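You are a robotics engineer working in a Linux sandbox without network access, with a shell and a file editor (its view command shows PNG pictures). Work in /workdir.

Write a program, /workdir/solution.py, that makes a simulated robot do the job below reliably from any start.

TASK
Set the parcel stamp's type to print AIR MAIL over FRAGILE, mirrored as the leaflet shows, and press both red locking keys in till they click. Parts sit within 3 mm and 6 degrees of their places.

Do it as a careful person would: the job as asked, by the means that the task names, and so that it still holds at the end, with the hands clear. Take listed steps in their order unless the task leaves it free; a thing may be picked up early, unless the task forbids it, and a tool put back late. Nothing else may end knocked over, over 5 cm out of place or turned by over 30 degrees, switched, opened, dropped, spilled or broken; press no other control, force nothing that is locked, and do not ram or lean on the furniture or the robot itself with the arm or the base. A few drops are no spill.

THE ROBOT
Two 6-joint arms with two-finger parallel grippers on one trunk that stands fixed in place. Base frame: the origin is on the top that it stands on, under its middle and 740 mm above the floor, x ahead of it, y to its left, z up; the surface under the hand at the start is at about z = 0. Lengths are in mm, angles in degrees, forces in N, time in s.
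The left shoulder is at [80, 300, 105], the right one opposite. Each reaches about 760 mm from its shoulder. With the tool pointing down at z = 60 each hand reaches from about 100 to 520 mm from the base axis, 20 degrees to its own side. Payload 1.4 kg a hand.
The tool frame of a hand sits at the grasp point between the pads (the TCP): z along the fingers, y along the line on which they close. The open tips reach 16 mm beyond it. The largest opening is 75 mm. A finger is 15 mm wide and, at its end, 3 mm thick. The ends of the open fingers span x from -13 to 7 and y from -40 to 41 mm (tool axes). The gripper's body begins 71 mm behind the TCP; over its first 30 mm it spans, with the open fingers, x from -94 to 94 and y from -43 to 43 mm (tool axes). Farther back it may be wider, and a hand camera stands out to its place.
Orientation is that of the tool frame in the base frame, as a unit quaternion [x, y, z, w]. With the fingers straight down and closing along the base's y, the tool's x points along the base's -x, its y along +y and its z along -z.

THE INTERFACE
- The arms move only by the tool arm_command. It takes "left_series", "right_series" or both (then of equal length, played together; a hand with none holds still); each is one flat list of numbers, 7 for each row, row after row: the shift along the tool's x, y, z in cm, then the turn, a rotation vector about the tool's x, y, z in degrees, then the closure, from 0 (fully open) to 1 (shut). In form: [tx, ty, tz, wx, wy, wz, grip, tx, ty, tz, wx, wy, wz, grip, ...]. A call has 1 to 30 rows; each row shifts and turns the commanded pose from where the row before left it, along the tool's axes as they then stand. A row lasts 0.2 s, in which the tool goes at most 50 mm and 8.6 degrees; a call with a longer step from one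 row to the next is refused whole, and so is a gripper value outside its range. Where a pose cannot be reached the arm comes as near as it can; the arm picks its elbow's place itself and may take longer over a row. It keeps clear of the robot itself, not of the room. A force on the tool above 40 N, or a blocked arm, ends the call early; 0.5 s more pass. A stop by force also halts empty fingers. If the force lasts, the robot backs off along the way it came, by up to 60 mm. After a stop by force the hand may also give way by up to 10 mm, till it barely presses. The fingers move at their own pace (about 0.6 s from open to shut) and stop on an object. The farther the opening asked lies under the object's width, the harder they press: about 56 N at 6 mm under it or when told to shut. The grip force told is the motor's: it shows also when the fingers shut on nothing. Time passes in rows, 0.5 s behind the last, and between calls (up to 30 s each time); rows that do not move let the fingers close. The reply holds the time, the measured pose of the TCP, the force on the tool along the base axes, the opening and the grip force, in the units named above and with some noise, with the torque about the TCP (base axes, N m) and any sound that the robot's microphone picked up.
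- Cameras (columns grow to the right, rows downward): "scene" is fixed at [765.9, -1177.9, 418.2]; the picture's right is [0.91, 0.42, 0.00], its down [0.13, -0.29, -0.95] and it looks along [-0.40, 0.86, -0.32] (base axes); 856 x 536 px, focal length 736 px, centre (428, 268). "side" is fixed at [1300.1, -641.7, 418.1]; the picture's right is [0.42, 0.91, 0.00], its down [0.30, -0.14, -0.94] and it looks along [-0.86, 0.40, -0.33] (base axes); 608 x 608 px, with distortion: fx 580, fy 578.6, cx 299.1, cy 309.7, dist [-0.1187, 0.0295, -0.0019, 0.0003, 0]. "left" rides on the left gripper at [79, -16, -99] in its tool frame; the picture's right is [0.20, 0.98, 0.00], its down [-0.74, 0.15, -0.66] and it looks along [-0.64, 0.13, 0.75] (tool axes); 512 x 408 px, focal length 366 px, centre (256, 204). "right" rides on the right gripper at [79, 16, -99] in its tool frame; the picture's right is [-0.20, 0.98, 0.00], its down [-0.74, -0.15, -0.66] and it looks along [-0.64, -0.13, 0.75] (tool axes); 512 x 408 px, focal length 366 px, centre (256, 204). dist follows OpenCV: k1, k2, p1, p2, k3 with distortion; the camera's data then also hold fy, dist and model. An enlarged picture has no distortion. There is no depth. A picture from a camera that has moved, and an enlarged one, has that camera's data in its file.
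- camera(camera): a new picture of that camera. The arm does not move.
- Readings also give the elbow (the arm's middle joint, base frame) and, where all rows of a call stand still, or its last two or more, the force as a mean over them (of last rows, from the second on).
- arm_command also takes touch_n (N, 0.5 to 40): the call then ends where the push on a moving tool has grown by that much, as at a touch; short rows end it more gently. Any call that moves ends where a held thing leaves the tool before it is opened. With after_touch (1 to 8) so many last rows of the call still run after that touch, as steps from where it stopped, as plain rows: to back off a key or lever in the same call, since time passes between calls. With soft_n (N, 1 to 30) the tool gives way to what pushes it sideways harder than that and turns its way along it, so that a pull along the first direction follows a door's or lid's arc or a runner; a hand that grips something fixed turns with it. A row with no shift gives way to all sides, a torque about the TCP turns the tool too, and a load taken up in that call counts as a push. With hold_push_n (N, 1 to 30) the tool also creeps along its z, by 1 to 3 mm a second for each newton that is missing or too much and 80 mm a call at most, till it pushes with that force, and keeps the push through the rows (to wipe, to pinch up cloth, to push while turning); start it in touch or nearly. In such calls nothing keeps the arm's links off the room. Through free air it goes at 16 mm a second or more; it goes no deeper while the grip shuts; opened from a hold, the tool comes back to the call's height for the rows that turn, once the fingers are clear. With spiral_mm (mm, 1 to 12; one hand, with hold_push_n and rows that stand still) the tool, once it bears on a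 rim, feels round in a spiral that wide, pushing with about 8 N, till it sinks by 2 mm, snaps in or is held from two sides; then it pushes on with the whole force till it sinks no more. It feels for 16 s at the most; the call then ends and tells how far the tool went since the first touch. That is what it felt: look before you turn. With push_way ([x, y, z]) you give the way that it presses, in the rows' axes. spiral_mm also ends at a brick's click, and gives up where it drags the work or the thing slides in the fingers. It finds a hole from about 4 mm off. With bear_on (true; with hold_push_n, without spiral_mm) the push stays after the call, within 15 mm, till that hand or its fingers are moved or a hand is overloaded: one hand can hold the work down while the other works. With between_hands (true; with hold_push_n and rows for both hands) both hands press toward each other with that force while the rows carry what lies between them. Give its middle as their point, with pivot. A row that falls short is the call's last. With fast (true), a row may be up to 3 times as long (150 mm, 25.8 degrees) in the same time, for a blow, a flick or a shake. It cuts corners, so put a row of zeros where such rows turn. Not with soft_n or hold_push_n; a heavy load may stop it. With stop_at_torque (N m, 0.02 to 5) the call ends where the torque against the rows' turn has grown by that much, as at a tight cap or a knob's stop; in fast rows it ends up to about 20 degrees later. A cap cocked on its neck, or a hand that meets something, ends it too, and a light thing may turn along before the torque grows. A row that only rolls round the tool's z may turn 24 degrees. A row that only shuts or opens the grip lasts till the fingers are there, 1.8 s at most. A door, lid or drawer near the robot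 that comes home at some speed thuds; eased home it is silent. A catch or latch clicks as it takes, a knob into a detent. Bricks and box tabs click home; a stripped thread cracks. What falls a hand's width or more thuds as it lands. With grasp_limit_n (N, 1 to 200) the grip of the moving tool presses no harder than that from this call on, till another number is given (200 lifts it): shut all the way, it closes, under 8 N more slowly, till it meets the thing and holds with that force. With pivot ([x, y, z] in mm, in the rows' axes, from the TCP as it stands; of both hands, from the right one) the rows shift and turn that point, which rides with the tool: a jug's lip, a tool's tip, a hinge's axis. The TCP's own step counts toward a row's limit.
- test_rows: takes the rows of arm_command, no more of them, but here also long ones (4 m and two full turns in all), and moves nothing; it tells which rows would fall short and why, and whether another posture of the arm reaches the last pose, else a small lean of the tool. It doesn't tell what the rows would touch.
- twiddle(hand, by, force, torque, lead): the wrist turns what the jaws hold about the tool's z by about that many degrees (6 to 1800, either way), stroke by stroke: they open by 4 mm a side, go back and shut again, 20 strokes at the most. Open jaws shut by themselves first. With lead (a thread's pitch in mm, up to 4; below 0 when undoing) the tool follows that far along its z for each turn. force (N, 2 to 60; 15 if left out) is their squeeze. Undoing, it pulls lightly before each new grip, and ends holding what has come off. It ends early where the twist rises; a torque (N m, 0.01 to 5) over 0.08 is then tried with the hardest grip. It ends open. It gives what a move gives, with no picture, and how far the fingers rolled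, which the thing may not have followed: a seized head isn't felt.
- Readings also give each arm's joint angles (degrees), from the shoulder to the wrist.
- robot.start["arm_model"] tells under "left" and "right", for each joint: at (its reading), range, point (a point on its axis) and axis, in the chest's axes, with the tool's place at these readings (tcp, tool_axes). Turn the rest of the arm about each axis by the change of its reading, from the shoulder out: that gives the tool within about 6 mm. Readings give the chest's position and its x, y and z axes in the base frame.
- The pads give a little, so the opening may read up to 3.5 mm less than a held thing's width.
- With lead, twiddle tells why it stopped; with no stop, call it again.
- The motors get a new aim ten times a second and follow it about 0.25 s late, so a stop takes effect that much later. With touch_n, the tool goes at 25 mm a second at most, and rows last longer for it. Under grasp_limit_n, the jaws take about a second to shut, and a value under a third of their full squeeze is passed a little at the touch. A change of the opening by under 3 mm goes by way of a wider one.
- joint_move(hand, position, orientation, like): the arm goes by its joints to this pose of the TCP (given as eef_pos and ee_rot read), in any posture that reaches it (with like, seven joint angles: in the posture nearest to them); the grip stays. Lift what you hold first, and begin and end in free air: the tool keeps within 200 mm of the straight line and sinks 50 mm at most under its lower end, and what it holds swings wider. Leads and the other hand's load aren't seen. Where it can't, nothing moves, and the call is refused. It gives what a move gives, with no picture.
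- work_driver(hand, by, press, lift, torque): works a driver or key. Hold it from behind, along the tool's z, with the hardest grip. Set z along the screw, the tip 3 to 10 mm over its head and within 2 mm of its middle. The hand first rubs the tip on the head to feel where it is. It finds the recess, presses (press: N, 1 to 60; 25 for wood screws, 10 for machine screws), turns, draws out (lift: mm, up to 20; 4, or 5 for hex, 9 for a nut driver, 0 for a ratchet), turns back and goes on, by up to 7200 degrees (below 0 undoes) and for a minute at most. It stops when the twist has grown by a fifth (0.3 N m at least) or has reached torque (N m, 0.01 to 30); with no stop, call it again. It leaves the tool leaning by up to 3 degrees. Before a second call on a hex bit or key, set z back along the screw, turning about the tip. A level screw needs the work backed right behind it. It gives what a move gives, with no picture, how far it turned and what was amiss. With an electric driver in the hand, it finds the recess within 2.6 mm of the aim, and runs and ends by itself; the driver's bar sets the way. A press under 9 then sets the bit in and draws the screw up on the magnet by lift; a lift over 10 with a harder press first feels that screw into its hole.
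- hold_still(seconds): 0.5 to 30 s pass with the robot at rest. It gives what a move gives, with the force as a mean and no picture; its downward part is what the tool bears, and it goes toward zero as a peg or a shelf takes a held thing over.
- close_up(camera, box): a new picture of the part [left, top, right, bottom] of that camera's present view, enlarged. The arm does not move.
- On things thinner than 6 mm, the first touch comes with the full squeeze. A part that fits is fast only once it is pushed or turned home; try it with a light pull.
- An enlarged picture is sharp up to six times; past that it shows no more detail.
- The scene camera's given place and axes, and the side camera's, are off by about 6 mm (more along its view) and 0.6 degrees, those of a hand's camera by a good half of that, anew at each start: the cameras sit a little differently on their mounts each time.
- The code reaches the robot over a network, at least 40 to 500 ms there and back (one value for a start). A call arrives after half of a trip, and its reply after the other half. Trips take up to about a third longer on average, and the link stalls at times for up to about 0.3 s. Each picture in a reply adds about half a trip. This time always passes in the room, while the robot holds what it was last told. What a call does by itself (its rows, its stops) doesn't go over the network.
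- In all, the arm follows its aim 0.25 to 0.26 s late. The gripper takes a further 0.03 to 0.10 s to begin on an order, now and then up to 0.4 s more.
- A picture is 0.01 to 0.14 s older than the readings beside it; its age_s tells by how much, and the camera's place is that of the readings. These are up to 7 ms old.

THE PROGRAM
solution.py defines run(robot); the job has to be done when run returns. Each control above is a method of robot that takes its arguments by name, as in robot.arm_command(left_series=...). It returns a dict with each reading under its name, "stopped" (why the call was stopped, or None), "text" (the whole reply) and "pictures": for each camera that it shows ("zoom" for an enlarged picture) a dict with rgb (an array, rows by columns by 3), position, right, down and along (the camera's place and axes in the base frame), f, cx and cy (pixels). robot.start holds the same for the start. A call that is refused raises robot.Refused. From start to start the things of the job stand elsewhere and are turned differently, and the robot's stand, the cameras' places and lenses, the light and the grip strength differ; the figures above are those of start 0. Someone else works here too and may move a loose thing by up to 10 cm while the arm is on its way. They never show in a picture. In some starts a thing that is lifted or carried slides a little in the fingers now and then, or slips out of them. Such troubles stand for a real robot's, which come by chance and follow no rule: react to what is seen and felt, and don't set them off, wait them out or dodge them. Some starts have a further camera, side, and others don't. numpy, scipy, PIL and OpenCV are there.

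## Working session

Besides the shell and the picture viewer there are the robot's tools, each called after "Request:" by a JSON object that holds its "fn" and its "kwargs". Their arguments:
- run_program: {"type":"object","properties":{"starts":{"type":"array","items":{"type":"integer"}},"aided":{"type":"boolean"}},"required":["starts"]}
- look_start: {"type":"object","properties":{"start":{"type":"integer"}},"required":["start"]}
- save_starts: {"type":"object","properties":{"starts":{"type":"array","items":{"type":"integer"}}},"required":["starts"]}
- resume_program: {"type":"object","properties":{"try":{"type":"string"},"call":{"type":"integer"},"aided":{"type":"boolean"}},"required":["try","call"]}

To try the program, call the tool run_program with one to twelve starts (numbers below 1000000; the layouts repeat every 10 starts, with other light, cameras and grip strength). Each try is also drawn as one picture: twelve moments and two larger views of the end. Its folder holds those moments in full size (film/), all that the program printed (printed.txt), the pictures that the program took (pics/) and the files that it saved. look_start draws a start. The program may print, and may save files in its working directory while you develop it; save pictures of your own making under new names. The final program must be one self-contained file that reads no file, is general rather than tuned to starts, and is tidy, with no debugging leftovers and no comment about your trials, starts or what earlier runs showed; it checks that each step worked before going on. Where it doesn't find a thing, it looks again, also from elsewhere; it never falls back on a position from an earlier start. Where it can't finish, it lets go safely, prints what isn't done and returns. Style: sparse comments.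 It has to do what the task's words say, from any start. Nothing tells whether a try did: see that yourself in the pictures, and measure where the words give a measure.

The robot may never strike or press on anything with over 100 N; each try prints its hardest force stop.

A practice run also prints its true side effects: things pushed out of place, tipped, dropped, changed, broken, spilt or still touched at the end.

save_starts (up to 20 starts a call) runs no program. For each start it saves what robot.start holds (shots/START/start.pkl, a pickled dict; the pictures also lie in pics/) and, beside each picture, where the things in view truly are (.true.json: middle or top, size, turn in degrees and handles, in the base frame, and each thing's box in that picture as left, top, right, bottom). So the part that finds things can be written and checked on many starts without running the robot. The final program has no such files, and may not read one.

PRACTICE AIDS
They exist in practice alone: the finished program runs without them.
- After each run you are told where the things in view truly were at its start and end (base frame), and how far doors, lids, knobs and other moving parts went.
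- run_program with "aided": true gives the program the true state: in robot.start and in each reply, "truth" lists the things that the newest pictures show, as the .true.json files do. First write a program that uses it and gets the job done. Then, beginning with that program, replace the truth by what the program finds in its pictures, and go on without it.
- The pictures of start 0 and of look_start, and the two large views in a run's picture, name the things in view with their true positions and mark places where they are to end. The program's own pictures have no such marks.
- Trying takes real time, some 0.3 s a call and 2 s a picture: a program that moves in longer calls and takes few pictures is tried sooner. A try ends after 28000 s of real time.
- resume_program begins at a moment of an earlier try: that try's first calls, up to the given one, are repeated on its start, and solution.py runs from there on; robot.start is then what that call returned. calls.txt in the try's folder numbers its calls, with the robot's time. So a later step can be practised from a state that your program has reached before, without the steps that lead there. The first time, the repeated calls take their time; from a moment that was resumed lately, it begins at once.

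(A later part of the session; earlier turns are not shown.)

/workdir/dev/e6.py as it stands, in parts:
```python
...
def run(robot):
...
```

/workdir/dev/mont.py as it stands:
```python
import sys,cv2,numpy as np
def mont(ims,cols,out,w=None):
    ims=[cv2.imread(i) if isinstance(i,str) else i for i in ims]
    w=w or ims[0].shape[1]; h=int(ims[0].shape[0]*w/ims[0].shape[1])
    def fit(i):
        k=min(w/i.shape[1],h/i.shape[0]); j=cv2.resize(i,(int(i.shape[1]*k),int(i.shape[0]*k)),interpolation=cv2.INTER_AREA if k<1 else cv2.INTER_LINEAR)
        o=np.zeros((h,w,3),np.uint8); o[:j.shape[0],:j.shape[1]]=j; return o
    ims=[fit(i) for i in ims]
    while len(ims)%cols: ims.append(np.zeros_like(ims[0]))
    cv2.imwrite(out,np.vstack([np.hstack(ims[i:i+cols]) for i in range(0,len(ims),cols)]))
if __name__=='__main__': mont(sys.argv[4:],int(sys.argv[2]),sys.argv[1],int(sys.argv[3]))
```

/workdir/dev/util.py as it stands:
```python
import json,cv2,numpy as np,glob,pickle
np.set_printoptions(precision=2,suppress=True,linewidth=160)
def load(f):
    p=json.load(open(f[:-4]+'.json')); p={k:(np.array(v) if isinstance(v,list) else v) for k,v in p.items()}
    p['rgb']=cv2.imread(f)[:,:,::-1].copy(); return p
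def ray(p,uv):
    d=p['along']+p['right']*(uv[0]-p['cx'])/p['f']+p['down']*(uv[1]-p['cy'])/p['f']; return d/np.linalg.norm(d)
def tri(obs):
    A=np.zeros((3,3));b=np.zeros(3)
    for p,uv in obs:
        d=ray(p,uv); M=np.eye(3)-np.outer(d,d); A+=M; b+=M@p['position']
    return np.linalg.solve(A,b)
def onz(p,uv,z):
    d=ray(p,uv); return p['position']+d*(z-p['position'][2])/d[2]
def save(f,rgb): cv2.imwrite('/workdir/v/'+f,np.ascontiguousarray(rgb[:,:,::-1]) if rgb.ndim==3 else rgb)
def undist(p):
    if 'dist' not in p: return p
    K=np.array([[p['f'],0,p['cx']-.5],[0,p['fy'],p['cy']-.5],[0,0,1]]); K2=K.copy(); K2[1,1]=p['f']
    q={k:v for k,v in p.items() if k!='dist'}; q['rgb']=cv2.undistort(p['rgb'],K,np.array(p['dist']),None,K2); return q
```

Request:
{"fn": "run_program", "kwargs": {"starts": [10,11,12,13,14,15,16,17,18,19], "aided": true}}

```text
start 10: the program ran to its end; ended at 78 s after 57 calls; force stops 0; side effects: none; picture: runs/011_start10/film.png
truly, at the start (base frame, mm): letter a type block middle [100.0, -38.0, 12.0], turned -82.0 degrees; letter a type block middle [325.0, 181.0, 12.0], turned 74.0 degrees; letter a type block middle [253.0, -107.0, 21.0], turned -69.0 degrees; letter i type block middle [236.0, -297.0, 12.0], turned 5.0 degrees; letter i type block middle [384.0, -64.0, 12.0], turned 125.0 degrees; letter i type block middle [363.0, -385.0, 12.0], turned 8.0 degrees; letter r type block middle [736.0, -264.0, 12.0], turned -28.0 degrees; letter r type block middle [354.0, -463.0, 12.0], turned 149.0 degrees; blank type block middle [416.0, -588.0, 11.0], turned -126.0 degrees; letter m type block middle [330.0, -331.0, 12.0], turned 155.0 degrees; letter l type block middle [457.0, -196.0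, 12.0], turned -30.0 degrees; letter l type block middle [612.0, -231.0, 12.0], turned -49.0 degrees; letter f type block middle [64.0, -161.0, 12.0], turned -7.0 degrees; letter g type block middle [65.0, -82.0, 12.0], turned -13.0 degrees; letter e type block middle [142.0, 84.0, 12.0], turned -81.0 degrees; locking key middle [508.0, -342.0, 10.0], turned -2.0 degrees
truly, at the end (base frame, mm): letter a type block middle [100.0, -38.0, 12.0], turned -82.0 degrees; letter a type block middle [325.0, 181.0, 12.0], turned 74.0 degrees; letter a type block middle [253.0, -107.0, 21.0], turned -69.0 degrees; letter i type block middle [236.0, -297.0, 12.0], turned 5.0 degrees; letter i type block middle [384.0, -64.0, 12.0], turned 125.0 degrees; letter i type block middle [363.0, -385.0, 12.0], turned 8.0 degrees; letter r type block middle [736.0, -264.0, 12.0], turned -28.0 degrees; letter r type block middle [354.0, -463.0, 12.0], turned 149.0 degrees; blank type block middle [416.0, -588.0, 11.0], turned -126.0 degrees; letter m type block middle [330.0, -331.0, 12.0], turned 155.0 degrees; letter l type block middle [457.0, -196.0, 12.0], turned -30.0 degrees; letter l type block middle [612.0, -231.0, 12.0], turned -49.0 degrees; letter f type block middle [64.0, -161.0, 12.0], turned -7.0 degrees; letter g type block middle [65.0, -82.0, 12.0], turned -13.0 degrees; letter e type block middle [142.0, 84.0, 12.0], turned -81.0 degrees; locking key middle [508.0, -342.0, 10.0], turned -2.0 degrees

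start 11: the program ran to its end; ended at 68 s after 57 calls; force stops 0; side effects: none; picture: runs/011_start11/film.png
truly, at the start (base frame, mm): letter a type block middle [233.0, 146.0, 12.0], turned -30.0 degrees; letter a type block middle [373.0, -110.0, 12.0], turned 35.0 degrees; letter a type block middle [190.0, -348.0, 12.0], turned 138.0 degrees; letter i type block middle [307.0, -130.0, 12.0], turned 113.0 degrees; letter i type block middle [66.0, -88.0, 12.0], turned -75.0 degrees; letter i type block middle [275.0, -288.0, 12.0], turned -112.0 degrees; letter r type block middle [384.0, -473.0, 12.0], turned -6.0 degrees; letter r type block middle [470.0, -241.0, 12.0], turned -114.0 degrees; blank type block middle [423.0, -437.0, 11.0], turned -64.0 degrees; letter m type block middle [557.0, -299.0, 12.0], turned 178.0 degrees; letter l type block middle [719.0, -268.0, 12.0], turned -13.0 degrees; letter l type block middle [574.0, -237.0, 12.0], turned 107.0 degrees; letter f type block middle [497.0, -131.0, 12.0], turned -9.0 degrees; letter g type block middle [423.0, -157.0, 12.0], turned -164.0 degrees; letter e type block middle [393.0, -64.0, 12.0], turned -85.0 degrees; locking key middle [497.0, -370.0, 10.0], turned -104.0 degrees
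truly, at the end (base frame, mm): letter a type block middle [233.0, 146.0, 12.0], turned -30.0 degrees; letter a type block middle [373.0, -110.0, 12.0], turned 35.0 degrees; letter a type block middle [190.0, -348.0, 12.0], turned 138.0 degrees; letter i type block middle [307.0, -130.0, 12.0], turned 113.0 degrees; letter i type block middle [66.0, -88.0, 12.0], turned -75.0 degrees; letter i type block middle [275.0, -288.0, 12.0], turned -112.0 degrees; letter r type block middle [384.0, -473.0, 12.0], turned -6.0 degrees; letter r type block middle [470.0, -241.0, 12.0], turned -114.0 degrees; blank type block middle [423.0, -437.0, 11.0], turned -64.0 degrees; letter m type block middle [557.0, -299.0, 12.0], turned 178.0 degrees; letter l type block middle [719.0, -268.0, 12.0], turned -13.0 degrees; letter l type block middle [574.0, -237.0, 12.0], turned 107.0 degrees; letter f type block middle [497.0, -131.0, 12.0], turned -9.0 degrees; letter g type block middle [423.0, -157.0, 12.0], turned -164.0 degrees; letter e type block middle [393.0, -64.0, 12.0], turned -85.0 degrees; locking key middle [497.0, -370.0, 10.0], turned -104.0 degrees

start 12: the program ran to its end; ended at 74 s after 57 calls; force stops 0; side effects: none; picture: runs/011_start12/film.png
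truly, at the start (base frame, mm): letter a type block middle [349.0, 30.0, 12.0], turned 157.0 degrees; letter a type block middle [334.0, -106.0, 12.0], turned 34.0 degrees; letter a type block middle [137.0, -168.0, 12.0], turned -65.0 degrees; letter i type block middle [267.0, -306.0, 12.0], turned -128.0 degrees; letter i type block middle [278.0, -172.0, 12.0], turned 158.0 degrees; letter i type block middle [364.0, -364.0, 12.0], turned 33.0 degrees; letter r type block middle [763.0, -520.0, 12.0], turned 51.0 degrees; letter r type block middle [428.0, -580.0, 12.0], turned -161.0 degrees; blank type block middle [369.0, -578.0, 11.0], turned -72.0 degrees; letter m type block middle [589.0, -278.0, 12.0], turned -148.0 degrees; letter l type block middle [312.0, -397.0, 12.0], turned 35.0 degrees; letter l type block middle [545.0, -291.0, 12.0], turned -41.0 degrees; letter f type block middle [463.0, -92.0, 12.0], turned -50.0 degrees; letter g type block middle [473.0, -187.0, 12.0], turned -91.0 degrees; letter e type block middle [128.0, 12.0, 12.0], turned -47.0 degrees; locking key middle [494.0, -360.0, 10.0], turned -108.0 degrees
truly, at the end (base frame, mm): letter a type block middle [349.0, 30.0, 12.0], turned 157.0 degrees; letter a type block middle [334.0, -106.0, 12.0], turned 34.0 degrees; letter a type block middle [137.0, -168.0, 12.0], turned -65.0 degrees; letter i type block middle [267.0, -306.0, 12.0], turned -128.0 degrees; letter i type block middle [278.0, -172.0, 12.0], turned 158.0 degrees; letter i type block middle [364.0, -364.0, 12.0], turned 33.0 degrees; letter r type block middle [763.0, -520.0, 12.0], turned 51.0 degrees; letter r type block middle [428.0, -580.0, 12.0], turned -161.0 degrees; blank type block middle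 [369.0, -578.0, 11.0], turned -72.0 degrees; letter m type block middle [589.0, -278.0, 12.0], turned -148.0 degrees; letter l type block middle [312.0, -397.0, 12.0], turned 35.0 degrees; letter l type block middle [545.0, -291.0, 12.0], turned -41.0 degrees; letter f type block middle [463.0, -92.0, 12.0], turned -50.0 degrees; letter g type block middle [473.0, -187.0, 12.0], turned -91.0 degrees; letter e type block middle [128.0, 12.0, 12.0], turned -47.0 degrees; locking key middle [494.0, -360.0, 10.0], turned -108.0 degrees

start 13: the program ran to its end; ended at 73 s after 57 calls; force stops 0; side effects: none; picture: runs/011_start13/film.png
truly, at the start (base frame, mm): letter a type block middle [284.0, -174.0, 12.0], turned -60.0 degrees; letter a type block middle [352.0, -179.0, 12.0], turned -128.0 degrees; letter i type block middle [165.0, -451.0, 12.0], turned 31.0 degrees; letter i type block middle [220.0, 13.0, 12.0], turned -70.0 degrees; letter i type block middle [130.0, 58.0, 12.0], turned -124.0 degrees; letter r type block middle [662.0, -556.0, 12.0], turned 134.0 degrees; letter r type block middle [339.0, -627.0, 12.0], turned -105.0 degrees; blank type block middle [213.0, -396.0, 11.0], turned -75.0 degrees; letter m type block middle [349.0, -473.0, 12.0], turned 29.0 degrees; letter l type block middle [483.0, -290.0, 12.0], turned 83.0 degrees; letter l type block middle [387.0, -244.0, 12.0], turned 130.0 degrees; letter f type block middle [290.0, 3.0, 12.0], turned -21.0 degrees; letter g type block middle [254.0, -39.0, 12.0], turned -142.0 degrees; letter e type block middle [321.0, -108.0, 12.0], turned 76.0 degrees; locking key middle [395.0, -575.0, 10.0], turned -69.0 degrees; locking key middle [429.0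, -435.0, 10.0], turned -171.0 degrees
truly, at the end (base frame, mm): letter a type block middle [284.0, -174.0, 12.0], turned -60.0 degrees; letter a type block middle [352.0, -179.0, 12.0], turned -128.0 degrees; letter i type block middle [165.0, -451.0, 12.0], turned 31.0 degrees; letter i type block middle [220.0, 13.0, 12.0], turned -70.0 degrees; letter i type block middle [130.0, 58.0, 12.0], turned -124.0 degrees; letter r type block middle [662.0, -556.0, 12.0], turned 134.0 degrees; letter r type block middle [339.0, -627.0, 12.0], turned -105.0 degrees; blank type block middle [213.0, -396.0, 11.0], turned -75.0 degrees; letter m type block middle [349.0, -473.0, 12.0], turned 29.0 degrees; letter l type block middle [483.0, -290.0, 12.0], turned 83.0 degrees; letter l type block middle [387.0, -244.0, 12.0], turned 130.0 degrees; letter f type block middle [290.0, 3.0, 12.0], turned -21.0 degrees; letter g type block middle [254.0, -39.0, 12.0], turned -142.0 degrees; letter e type block middle [321.0, -108.0, 12.0], turned 76.0 degrees; locking key middle [395.0, -575.0, 10.0], turned -69.0 degrees; locking key middle [429.0, -435.0, 10.0], turned -171.0 degrees

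start 14: the program ran to its end; ended at 85 s after 57 calls; force stops 0; side effects: none; picture: runs/011_start14/film.png
truly, at the start (base frame, mm): letter a type block middle [498.0, -216.0, 12.0], turned -64.0 degrees; letter a type block middle [438.0, -171.0, 12.0], turned 53.0 degrees; letter a type block middle [553.0, -229.0, 12.0], turned 66.0 degrees; letter i type block middle [260.0, -195.0, 12.0], turned 177.0 degrees; letter i type block middle [179.0, -217.0, 12.0], turned -110.0 degrees; letter i type block middle [110.0, -216.0, 12.0], turned -132.0 degrees; letter r type block middle [534.0, -371.0, 12.0], turned 110.0 degrees; letter r type block middle [329.0, -327.0, 12.0], turned -49.0 degrees; blank type block middle [784.0, -253.0, 11.0], turned -161.0 degrees; letter m type block middle [461.0, -495.0, 12.0], turned -28.0 degrees; letter l type block middle [314.0, -131.0, 12.0], turned 163.0 degrees; letter l type block middle [547.0, -290.0, 12.0], turned -179.0 degrees; letter f type block middle [139.0, 69.0, 12.0], turned -7.0 degrees; letter g type block middle [498.0, -90.0, 12.0], turned 147.0 degrees; letter e type block middle [210.0, -297.0, 12.0], turned 179.0 degrees; locking key middle [756.0, -370.0, 10.0], turned 81.0 degrees
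truly, at the end (base frame, mm): letter a type block middle [498.0, -216.0, 12.0], turned -64.0 degrees; letter a type block middle [438.0, -171.0, 12.0], turned 53.0 degrees; letter a type block middle [553.0, -229.0, 12.0], turned 66.0 degrees; letter i type block middle [260.0, -195.0, 12.0], turned 177.0 degrees; letter i type block middle [179.0, -217.0, 12.0], turned -110.0 degrees; letter i type block middle [110.0, -216.0, 12.0], turned -132.0 degrees; letter r type block middle [534.0, -371.0, 12.0], turned 110.0 degrees; letter r type block middle [329.0, -327.0, 12.0], turned -49.0 degrees; blank type block middle [784.0, -253.0, 11.0], turned -161.0 degrees; letter m type block middle [461.0, -495.0, 12.0], turned -28.0 degrees; letter l type block middle [314.0, -131.0, 12.0], turned 163.0 degrees; letter l type block middle [547.0, -290.0, 12.0], turned -179.0 degrees; letter f type block middle [139.0, 69.0, 12.0], turned -7.0 degrees; letter g type block middle [498.0, -90.0, 12.0], turned 147.0 degrees; letter e type block middle [210.0, -297.0, 12.0], turned 179.0 degrees; locking key middle [756.0, -370.0, 10.0], turned 81.0 degrees

start 15: the program ran to its end; ended at 85 s after 57 calls; force stops 0; side effects: none; picture: runs/011_start15/film.png
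truly, at the start (base frame, mm): letter a type block middle [346.0, -35.0, 12.0], turned 9.0 degrees; letter a type block middle [461.0, -182.0, 12.0], turned 28.0 degrees; letter a type block middle [254.0, -335.0, 12.0], turned -66.0 degrees; letter i type block middle [359.0, 42.0, 12.0], turned -74.0 degrees; letter i type block middle [272.0, 27.0, 12.0], turned -41.0 degrees; letter i type block middle [255.0, -253.0, 12.0], turned -10.0 degrees; letter r type block middle [497.0, -236.0, 12.0], turned 163.0 degrees; letter r type block middle [400.0, -464.0, 12.0], turned -103.0 degrees; blank type block middle [747.0, -307.0, 11.0], turned -46.0 degrees; letter m type block middle [505.0, -464.0, 8.0], turned -137.0 degrees; letter l type block middle [651.0, -584.0, 8.0], turned 102.0 degrees; letter l type block middle [611.0, -241.0, 12.0], turned 113.0 degrees; letter f type block middle [204.0, 94.0, 12.0], turned -129.0 degrees; letter g type block middle [224.0, -156.0, 10.0], turned -127.0 degrees; letter e type block middle [369.0, -81.0, 12.0], turned -82.0 degrees; locking key middle [535.0, -539.0, 10.0], turned -15.0 degrees
truly, at the end (base frame, mm): letter a type block middle [346.0, -35.0, 12.0], turned 9.0 degrees; letter a type block middle [461.0, -182.0, 12.0], turned 28.0 degrees; letter a type block middle [254.0, -335.0, 12.0], turned -66.0 degrees; letter i type block middle [359.0, 42.0, 12.0], turned -74.0 degrees; letter i type block middle [272.0, 27.0, 12.0], turned -41.0 degrees; letter i type block middle [255.0, -253.0, 12.0], turned -10.0 degrees; letter r type block middle [497.0, -236.0, 12.0], turned 163.0 degrees; letter r type block middle [400.0, -464.0, 12.0], turned -103.0 degrees; blank type block middle [747.0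, -307.0, 11.0], turned -46.0 degrees; letter m type block middle [505.0, -464.0, 8.0], turned -137.0 degrees; letter l type block middle [651.0, -584.0, 8.0], turned 102.0 degrees; letter l type block middle [611.0, -241.0, 12.0], turned 113.0 degrees; letter f type block middle [204.0, 94.0, 12.0], turned -129.0 degrees; letter g type block middle [224.0, -156.0, 10.0], turned -127.0 degrees; letter e type block middle [369.0, -81.0, 12.0], turned -82.0 degrees; locking key middle [535.0, -539.0, 10.0], turned -15.0 degrees

start 16: the program ran to its end; ended at 85 s after 57 calls; force stops 0; side effects: none; picture: runs/011_start16/film.png
truly, at the start (base frame, mm): letter a type block middle [474.0, -158.0, 12.0], turned 106.0 degrees; letter a type block middle [92.0, 90.0, 12.0], turned -106.0 degrees; letter a type block middle [129.0, -201.0, 12.0], turned -35.0 degrees; letter i type block middle [265.0, 62.0, 12.0], turned 43.0 degrees; letter i type block middle [263.0, -338.0, 12.0], turned -5.0 degrees; letter i type block middle [164.0, 29.0, 8.0], turned -58.0 degrees; letter r type block middle [543.0, -606.0, 12.0], turned 90.0 degrees; letter r type block middle [578.0, -371.0, 21.0], turned -3.0 degrees; blank type block middle [491.0, -553.0, 11.0], turned 119.0 degrees; letter m type block middle [580.0, -298.0, 12.0], turned -143.0 degrees; letter l type block middle [322.0, -356.0, 12.0], turned -7.0 degrees; letter l type block middle [696.0, -244.0, 12.0], turned -10.0 degrees; letter f type block middle [407.0, -128.0, 12.0], turned -135.0 degrees; letter g type block middle [360.0, -121.0, 12.0], turned 56.0 degrees; letter e type block middle [263.0, -263.0, 12.0], turned -154.0 degrees; locking key middle [363.0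, -434.0, 10.0], turned -155.0 degrees
truly, at the end (base frame, mm): letter a type block middle [474.0, -158.0, 12.0], turned 106.0 degrees; letter a type block middle [92.0, 90.0, 12.0], turned -106.0 degrees; letter a type block middle [129.0, -201.0, 12.0], turned -35.0 degrees; letter i type block middle [265.0, 62.0, 12.0], turned 43.0 degrees; letter i type block middle [263.0, -338.0, 12.0], turned -5.0 degrees; letter i type block middle [164.0, 29.0, 8.0], turned -58.0 degrees; letter r type block middle [543.0, -606.0, 12.0], turned 90.0 degrees; letter r type block middle [578.0, -371.0, 21.0], turned -3.0 degrees; blank type block middle [491.0, -553.0, 11.0], turned 119.0 degrees; letter m type block middle [580.0, -298.0, 12.0], turned -143.0 degrees; letter l type block middle [322.0, -356.0, 12.0], turned -7.0 degrees; letter l type block middle [696.0, -244.0, 12.0], turned -10.0 degrees; letter f type block middle [407.0, -128.0, 12.0], turned -135.0 degrees; letter g type block middle [360.0, -121.0, 12.0], turned 56.0 degrees; letter e type block middle [263.0, -263.0, 12.0], turned -154.0 degrees; locking key middle [363.0, -434.0, 10.0], turned -155.0 degrees

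start 17: the program ran to its end; ended at 72 s after 57 calls; force stops 0; side effects: none; picture: runs/011_start17/film.png
truly, at the start (base frame, mm): letter a type block middle [295.0, -121.0, 12.0], turned -149.0 degrees; letter a type block middle [261.0, -380.0, 12.0], turned -102.0 degrees; letter a type block middle [221.0, -310.0, 12.0], turned -49.0 degrees; letter i type block middle [123.0, 94.0, 12.0], turned -42.0 degrees; letter i type block middle [393.0, -105.0, 12.0], turned -28.0 degrees; letter i type block middle [44.0, -140.0, 12.0], turned 131.0 degrees; letter r type block middle [450.0, -316.0, 12.0], turned 12.0 degrees; letter r type block middle [533.0, -254.0, 12.0], turned -10.0 degrees; blank type block middle [618.0, -291.0, 11.0], turned -83.0 degrees; letter m type block middle [466.0, -132.0, 12.0], turned 143.0 degrees; letter l type block middle [358.0, -389.0, 12.0], turned 64.0 degrees; letter l type block middle [404.0, -186.0, 12.0], turned 89.0 degrees; letter f type block middle [366.0, -145.0, 12.0], turned -50.0 degrees; letter g type block middle [79.0, 62.0, 12.0], turned 134.0 degrees; letter e type block middle [47.0, -114.0, 10.0], turned -26.0 degrees; locking key middle [622.0, -608.0, 10.0], turned 3.0 degrees
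truly, at the end (base frame, mm): letter a type block middle [295.0, -121.0, 12.0], turned -149.0 degrees; letter a type block middle [261.0, -380.0, 12.0], turned -102.0 degrees; letter a type block middle [221.0, -310.0, 12.0], turned -49.0 degrees; letter i type block middle [123.0, 94.0, 12.0], turned -42.0 degrees; letter i type block middle [393.0, -105.0, 12.0], turned -28.0 degrees; letter i type block middle [44.0, -140.0, 12.0], turned 131.0 degrees; letter r type block middle [450.0, -316.0, 12.0], turned 12.0 degrees; letter r type block middle [533.0, -254.0, 12.0], turned -10.0 degrees; blank type block middle [618.0, -291.0, 11.0], turned -83.0 degrees; letter m type block middle [466.0, -132.0, 12.0], turned 143.0 degrees; letter l type block middle [358.0, -389.0, 12.0], turned 64.0 degrees; letter l type block middle [404.0, -186.0, 12.0], turned 89.0 degrees; letter f type block middle [366.0, -145.0, 12.0], turned -50.0 degrees; letter g type block middle [79.0, 62.0, 12.0], turned 134.0 degrees; letter e type block middle [47.0, -114.0, 10.0], turned -26.0 degrees; locking key middle [622.0, -608.0, 10.0], turned 3.0 degrees

start 18: the program ran to its end; ended at 78 s after 57 calls; force stops 0; side effects: none; picture: runs/011_start18/film.png
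truly, at the start (base frame, mm): letter a type block middle [415.0, -71.0, 12.0], turned -22.0 degrees; letter a type block middle [153.0, -152.0, 12.0], turned -106.0 degrees; letter a type block middle [318.0, -151.0, 12.0], turned -139.0 degrees; letter i type block middle [368.0, -201.0, 12.0], turned -166.0 degrees; letter i type block middle [497.0, 5.0, 12.0], turned -29.0 degrees; letter i type block middle [207.0, -164.0, 12.0], turned -138.0 degrees; letter r type block middle [320.0, -463.0, 12.0], turned -59.0 degrees; letter r type block middle [364.0, -406.0, 12.0], turned 76.0 degrees; blank type block middle [315.0, -198.0, 11.0], turned -89.0 degrees; letter m type block middle [369.0, -246.0, 12.0], turned -160.0 degrees; letter l type block middle [398.0, -368.0, 12.0], turned -172.0 degrees; letter l type block middle [202.0, -445.0, 12.0], turned -120.0 degrees; letter f type block middle [126.0, 95.0, 10.0], turned -102.0 degrees; letter g type block middle [467.0, -35.0, 12.0], turned 124.0 degrees; letter e type block middle [422.0, -16.0, 12.0], turned 137.0 degrees; locking key middle [87.0, -647.0, 10.0], turned -35.0 degrees
truly, at the end (base frame, mm): letter a type block middle [415.0, -71.0, 12.0], turned -22.0 degrees; letter a type block middle [153.0, -152.0, 12.0], turned -106.0 degrees; letter a type block middle [318.0, -151.0, 12.0], turned -139.0 degrees; letter i type block middle [368.0, -201.0, 12.0], turned -166.0 degrees; letter i type block middle [497.0, 5.0, 12.0], turned -29.0 degrees; letter i type block middle [207.0, -164.0, 12.0], turned -138.0 degrees; letter r type block middle [320.0, -463.0, 12.0], turned -59.0 degrees; letter r type block middle [364.0, -406.0, 12.0], turned 76.0 degrees; blank type block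 middle [315.0, -198.0, 11.0], turned -89.0 degrees; letter m type block middle [369.0, -246.0, 12.0], turned -160.0 degrees; letter l type block middle [398.0, -368.0, 12.0], turned -172.0 degrees; letter l type block middle [202.0, -445.0, 12.0], turned -120.0 degrees; letter f type block middle [126.0, 95.0, 10.0], turned -102.0 degrees; letter g type block middle [467.0, -35.0, 12.0], turned 124.0 degrees; letter e type block middle [422.0, -16.0, 12.0], turned 137.0 degrees; locking key middle [87.0, -647.0, 10.0], turned -35.0 degrees

start 19: the program ran to its end; ended at 69 s after 57 calls; force stops 0; side effects: none; picture: runs/011_start19/film.png
truly, at the start (base frame, mm): letter a type block middle [130.0, -19.0, 12.0], turned 118.0 degrees; letter a type block middle [145.0, -104.0, 12.0], turned -80.0 degrees; letter a type block middle [125.0, 140.0, 12.0], turned -94.0 degrees; letter i type block middle [259.0, -32.0, 12.0], turned -105.0 degrees; letter i type block middle [139.0, -186.0, 12.0], turned -10.0 degrees; letter i type block middle [346.0, -262.0, 12.0], turned 112.0 degrees; letter r type block middle [417.0, -172.0, 12.0], turned 118.0 degrees; letter r type block middle [409.0, -438.0, 12.0], turned -162.0 degrees; blank type block middle [272.0, -376.0, 11.0], turned -107.0 degrees; letter m type block middle [425.0, -276.0, 12.0], turned 177.0 degrees; letter l type block middle [377.0, -388.0, 12.0], turned 99.0 degrees; letter l type block middle [345.0, -302.0, 12.0], turned 123.0 degrees; letter f type block middle [255.0, 226.0, 12.0], turned 100.0 degrees; letter g type block middle [400.0, -214.0, 12.0], turned 54.0 degrees; letter e type block middle [333.0, -155.0, 12.0], turned -2.0 degrees; locking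 key middle [274.0, -552.0, 19.0], turned -27.0 degrees
truly, at the end (base frame, mm): letter a type block middle [130.0, -19.0, 12.0], turned 118.0 degrees; letter a type block middle [145.0, -104.0, 12.0], turned -80.0 degrees; letter a type block middle [125.0, 140.0, 12.0], turned -94.0 degrees; letter i type block middle [259.0, -32.0, 12.0], turned -105.0 degrees; letter i type block middle [139.0, -186.0, 12.0], turned -10.0 degrees; letter i type block middle [346.0, -262.0, 12.0], turned 112.0 degrees; letter r type block middle [417.0, -172.0, 12.0], turned 118.0 degrees; letter r type block middle [409.0, -438.0, 12.0], turned -162.0 degrees; blank type block middle [272.0, -376.0, 11.0], turned -107.0 degrees; letter m type block middle [425.0, -276.0, 12.0], turned 177.0 degrees; letter l type block middle [377.0, -388.0, 12.0], turned 99.0 degrees; letter l type block middle [345.0, -302.0, 12.0], turned 123.0 degrees; letter f type block middle [255.0, 226.0, 12.0], turned 100.0 degrees; letter g type block middle [400.0, -214.0, 12.0], turned 54.0 degrees; letter e type block middle [333.0, -155.0, 12.0], turned -2.0 degrees; locking key middle [274.0, -552.0, 19.0], turned -27.0 degrees
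```

```bash
cd /workdir
cd dev; cat >> util.py <<'EOF'
def dataset(run):
    L=[e for e in pickle.load(open(run+'/log.pkl','rb')) if e[0]=='pic']
    F=[f for f in sorted(glob.glob(run+'/pics/*.png')) if '/000_' not in f]
    assert len(L)==len(F),(len(L),len(F))
    return [dict(tag=e[1],T=e[3],q=e[4],open=e[5],truth=e[7],file=f,pic=load(f)) for e,f in zip(L,F)]
EOF
python3 -c "
from util import *; from mont import mont
ims=[]
for s in range(10,20):
    D=dataset(f'../runs/011_start{s}'); S=[d for d in D if d['tag']=='survey']; ims+=[S[2]['file'],S[7]['file']]
mont(ims,5,'../v/a.png',360)"
```

```text
(no output)
```

```bash
cd /workdir; ls dev; cat dev/core0.py; cat dev/util.py; cat dev/ov.py; cat dev/e6.py
```

```text
core0.py
e2.py
e3.py
e4.py
e5.py
e6.py
kin0.py
mock.py
mont.py
ov.py
util.py
import math, time, pickle
import numpy as np, cv2
from scipy.spatial.transform import Rotation
def rot(v): return Rotation.from_rotvec(np.radians(v)).as_matrix()
def rotvec(R): return np.degrees(Rotation.from_matrix(R).as_rotvec())
def rx(a): return rot([a,0,0])
def ry(a): return rot([0,a,0])
def rz(a): return rot([0,0,a])
def pose(R=np.eye(3),p=(0,0,0)):
    T=np.eye(4); T[:3,:3]=R; T[:3,3]=p; return T
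def inv(T): return pose(T[:3,:3].T,-T[:3,:3].T@T[:3,3])
def apply(T,P): return np.asarray(P,float)@T[:3,:3].T+T[:3,3]
DOWN=np.diag([-1.,1,-1])
BASE=np.array([60.,-300,105])
LO=np.array([-148,-88,2,-88,2,-118.]); HI=np.array([173,118,175,88,178,118.])
FORE=math.hypot(245,60); FORE_A=math.degrees(math.atan2(60,245))
def fk(q):
    Y=rz(q[0]); sh=BASE+Y@[20,0,0]
    el=sh+Y@ry(q[1])@[0,0,264]
    w4=el+Y@ry(q[1]+q[2]-90)@[245,0,60]
    P=Y@ry(q[1]+q[2]+q[3]-180)
    W=w4+P@[0,0,-74]
    R=P@rx(90-q[4])@rz(-q[5])@DOWN
    return pose(R,W+R@[44,0,166.3])
def ik(T):
    R=T[:3,:3]; W=T[:3,3]-R@[44,0,166.3]-BASE
    q1=math.degrees(math.atan2(W[1],W[0]))
    b,c,d=Rotation.from_matrix(rz(-q1)@R@DOWN).as_euler('YXZ',degrees=True)
    r=math.hypot(W[0],W[1])-20+74*math.sin(math.radians(b)); z=W[2]+74*math.cos(math.radians(b))
    L=math.hypot(r,z); k=(264**2+L*L-FORE**2)/(2*264*L); m=(264**2+FORE**2-L*L)/(2*264*FORE)
    if abs(k)>1 or abs(m)>1: return None
    q2=math.degrees(math.atan2(r,z)-math.acos(k)); q3=180-math.degrees(math.acos(m))+FORE_A
    return np.array([q1,q2,q3,b+180-q2-q3,90-c,-d])
def ok(T,m=2):
    q=ik(T); return q is not None and (q>LO+m).all() and (q<HI-m).all()
class Arm:
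    def __init__(s,robot):
        s.robot=robot; s.grip=0.; s.log=[]; s.read(robot.start); s.cmd=s.T.copy(); s.n=0
    def read(s,r):
        s.r=r; s.T=pose(Rotation.from_quat(r['right_ee_rot']).as_matrix(),r['right_eef_pos'])
        s.q=np.delete(np.array(r['right_joint angles']),2); s.F=np.array(r['right_wrist_force']); s.open=r['right_opening']
    def play(s,poses,grips=None,**k):
        grips=[s.grip]*len(poses) if grips is None else grips
        for i in range(0,len(poses),30):
            rows=[]
            for T,g in zip(poses[i:i+30],grips[i:i+30]):
                D=inv(s.cmd)@T; rows+=[*(D[:3,3]/10),*rotvec(D[:3,:3]),g]; s.cmd=T; s.grip=g
            r=s.robot.arm_command(right_series=[float(x) for x in rows],**k); s.n+=1; s.read(r)
            s.log.append(('move',s.cmd.copy(),{a:b for a,b in r.items() if a!='pictures'}))
            if r['stopped']:
                print('stopped',r['stopped']); s.cmd=s.T.copy(); break
        return r
    def line(s,T,mm=45,deg=8,hold=0,**k):
        D=inv(s.cmd)@T; w=rotvec(D[:3,:3]); n=max(1,math.ceil(max(np.linalg.norm(D[:3,3])/mm,np.linalg.norm(w)/deg)))
        return s.play([s.cmd@pose(rot(w*i/n),D[:3,3]*i/n) for i in range(1,n+1)]+[T]*hold,**k)
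    def joints(s,T,hold=0):
        a,b=ik(s.cmd),ik(T); n=1
        while True:
            P=[fk(a+(b-a)*i/n) for i in range(n+1)]
            if all(np.linalg.norm((inv(u)@v)[:3,3])<45 and np.linalg.norm(rotvec((inv(u)@v)[:3,:3]))<8.3 for u,v in zip(P,P[1:])): break
            n+=1
        return s.play(P[1:]+[T]*hold)
    def jaws(s,mm,**k): return s.play([s.cmd],[min(1,max(0,1-mm/75))],**k)
    def pic(s,box=None,cam='right',tag=''):
        r=s.robot.camera(camera=cam) if box is None else s.robot.close_up(camera=cam,box=[float(x) for x in box]); s.n+=1
        p=list(r['pictures'].values())[0]
        s.log.append(('pic',tag,s.n,s.T.copy(),s.q.copy(),s.open,{a:b for a,b in p.items() if a!='rgb'},r.get('truth')))
        return p
    def save(s): pickle.dump(s.log,open('log.pkl','wb'))
def tool(p,yaw,tilt=0):
    """yaw: heading of -x_tool; tilt about y_tool, fingers pointing outward for positive"""
    return pose(rz(yaw)@ry(-tilt)@DOWN,p)
def project(p,P):
    d=np.asarray(P,float)-p['position']; z=d@p['along']
    return np.stack([p['cx']+p['f']*(d@p['right'])/z,p['cy']+p['f']*(d@p['down'])/z],-1)
def zoom_at(A,cam,P,half):
    p=A.robot.start['pictures'][cam]; c=project(p,P); h=half*p['f']/np.linalg.norm(np.array(P)-p['position'])
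    H,W=p['rgb'].shape[:2]; w=h*W/H
    c=np.clip(c,[w,h],[W-w,H-h]); return A.pic(np.clip([c[0]-w,c[1]-h,c[0]+w,c[1]+h],0,[W,H,W,H]),cam)
import json,cv2,numpy as np,glob,pickle
np.set_printoptions(precision=2,suppress=True,linewidth=160)
def load(f):
    p=json.load(open(f[:-4]+'.json')); p={k:(np.array(v) if isinstance(v,list) else v) for k,v in p.items()}
    p['rgb']=cv2.imread(f)[:,:,::-1].copy(); return p
def ray(p,uv):
    d=p['along']+p['right']*(uv[0]-p['cx'])/p['f']+p['down']*(uv[1]-p['cy'])/p['f']; return d/np.linalg.norm(d)
def tri(obs):
    A=np.zeros((3,3));b=np.zeros(3)
    for p,uv in obs:
        d=ray(p,uv); M=np.eye(3)-np.outer(d,d); A+=M; b+=M@p['position']
    return np.linalg.solve(A,b)
def onz(p,uv,z):
    d=ray(p,uv); return p['position']+d*(z-p['position'][2])/d[2]
def save(f,rgb): cv2.imwrite('/workdir/v/'+f,np.ascontiguousarray(rgb[:,:,::-1]) if rgb.ndim==3 else rgb)
def undist(p):
    if 'dist' not in p: return p
    K=np.array([[p['f'],0,p['cx']-.5],[0,p['fy'],p['cy']-.5],[0,0,1]]); K2=K.copy(); K2[1,1]=p['f']
    q={k:v for k,v in p.items() if k!='dist'}; q['rgb']=cv2.undistort(p['rgb'],K,np.array(p['dist']),None,K2); return q
def dataset(run):
    L=[e for e in pickle.load(open(run+'/log.pkl','rb')) if e[0]=='pic']
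    F=[f for f in sorted(glob.glob(run+'/pics/*.png')) if '/000_' not in f]
    assert len(L)==len(F),(len(L),len(F))
    return [dict(tag=e[1],T=e[3],q=e[4],open=e[5],truth=e[7],file=f,pic=load(f)) for e,f in zip(L,F)]
from util import *; from core0 import *; from mont import mont
def stamp_lines(L=85.4,W=40,a=72.6,b=64.4,y0=9.6,y1=30.4,d=8):
    S=[]
    for y in (-W,W,-y0,y0,-y1,y1): S.append([(-L,y,0),(L,y,0)])
    for s in (-1,1):
        S+=[[(s*L,-W,0),(s*L,W,0)],[(s*a,y0,0),(s*a,y1,0)],[(s*b,-y0,0),(s*b,-y1,0)]]
    return np.array(S,float)
def box_lines(sz):
    h=np.array(sz)/2; S=[]
    for i in range(3):
        for u in (-1,1):
            for v in (-1,1):
                a=np.roll([-1,u,v],i)*h; b=np.roll([1,u,v],i)*h; S.append([a,b])
    return np.array(S)
def draw(im,p,S,col=(0,255,0)):
    for a,b in S:
        if min((a-p['position'])@p['along'],(b-p['position'])@p['along'])<20: continue
        u,v=project(p,[a,b])-.5
        cv2.line(im,tuple((u*16).astype(int)),tuple((v*16).astype(int)),col,1,cv2.LINE_AA,4)
if __name__=='__main__':
    th=json.load(open('../shots/0/pics/000_scene.true.json'))['things']
    ims=[]
    for f in sorted(glob.glob('../runs/005_start0/pics/*right.png'))[1::3]:
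        p=load(f); im=p['rgb'].copy()
        draw(im,p,apply(pose(rz(-45.3),[384.8,-250.7,76]),stamp_lines()))
        for t in th: draw(im,p,apply(pose(rz(t['yaw']),t['centre']),box_lines(t['size'])),(255,0,255))
        ims.append(im[:,:,::-1])
    mont(ims,3,'../v/a.png')
def polar(az,r,z,tilt): return tool([60+r*math.cos(math.radians(az)),-300+r*math.sin(math.radians(az)),z],az,tilt)
def run(robot):
    A=Arm(robot); rng=np.random.default_rng(1)
    A.line(polar(0,300,170,5))
    A.joints(polar(-60,270,200,10),hold=1); A.pic(None,'scene','fixed')
    if 'side' in robot.start['pictures']: A.pic(None,'side','fixed')
    done=[]
    for (r,z,t),azs in (((270,200,10),(-60,-25,10,45,75)),((330,280,32),(70,40,10,-20)),((170,130,-10),(-30,15,60))):
        for az in azs:
            T=polar(az,r,z,t); assert ok(T),(az,r)
            A.joints(T,hold=1); p=A.pic(tag='survey'); n=0
            for th in A.log[-1][-1] or []:
                b=th.get('box')
                if b and th['centre'] not in done and 'stamp' not in th['name'] and 20<b[0] and b[2]<492 and 5<b[1] and (b[3]<150 or (200<b[0] and b[2]<360 and b[3]<330)) and n<3:
                    c=np.array([(b[0]+b[2])/2,(b[1]+b[3])/2]); h=max(34,1.7*(b[3]-b[1])); w=h*512/408; c=np.clip(c,[w,h],[512-w,408-h])
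                    A.pic(np.clip([c[0]-w,c[1]-h,c[0]+w,c[1]+h],0,[512,408,512,408]),tag='zoom'); done.append(th['centre']); n+=1
    A.joints(polar(10,270,200,10))
    n=0
    while n<14:
        q=np.array([rng.uniform(-25,45),rng.uniform(-15,45),rng.uniform(50,130),rng.uniform(20,86),rng.uniform(60,120),rng.uniform(-110,110)])
        T=fk(q); C=apply(T,[79,16,-99]); d=np.array([330,-255,76])-C; v=T[:3,:3]@[-0.47,-0.1,0.88]
        if T[2,3]<140 or T[2,3]>220 or C[2]<190 or math.hypot(T[0,3]-60,T[1,3]+300)>350 or d@v<0.985*np.linalg.norm(d) or apply(T,[-94,0,-51])[2]<140: continue
        A.joints(T,hold=1); A.pic(tag='calib'); n+=1
    A.save()
```

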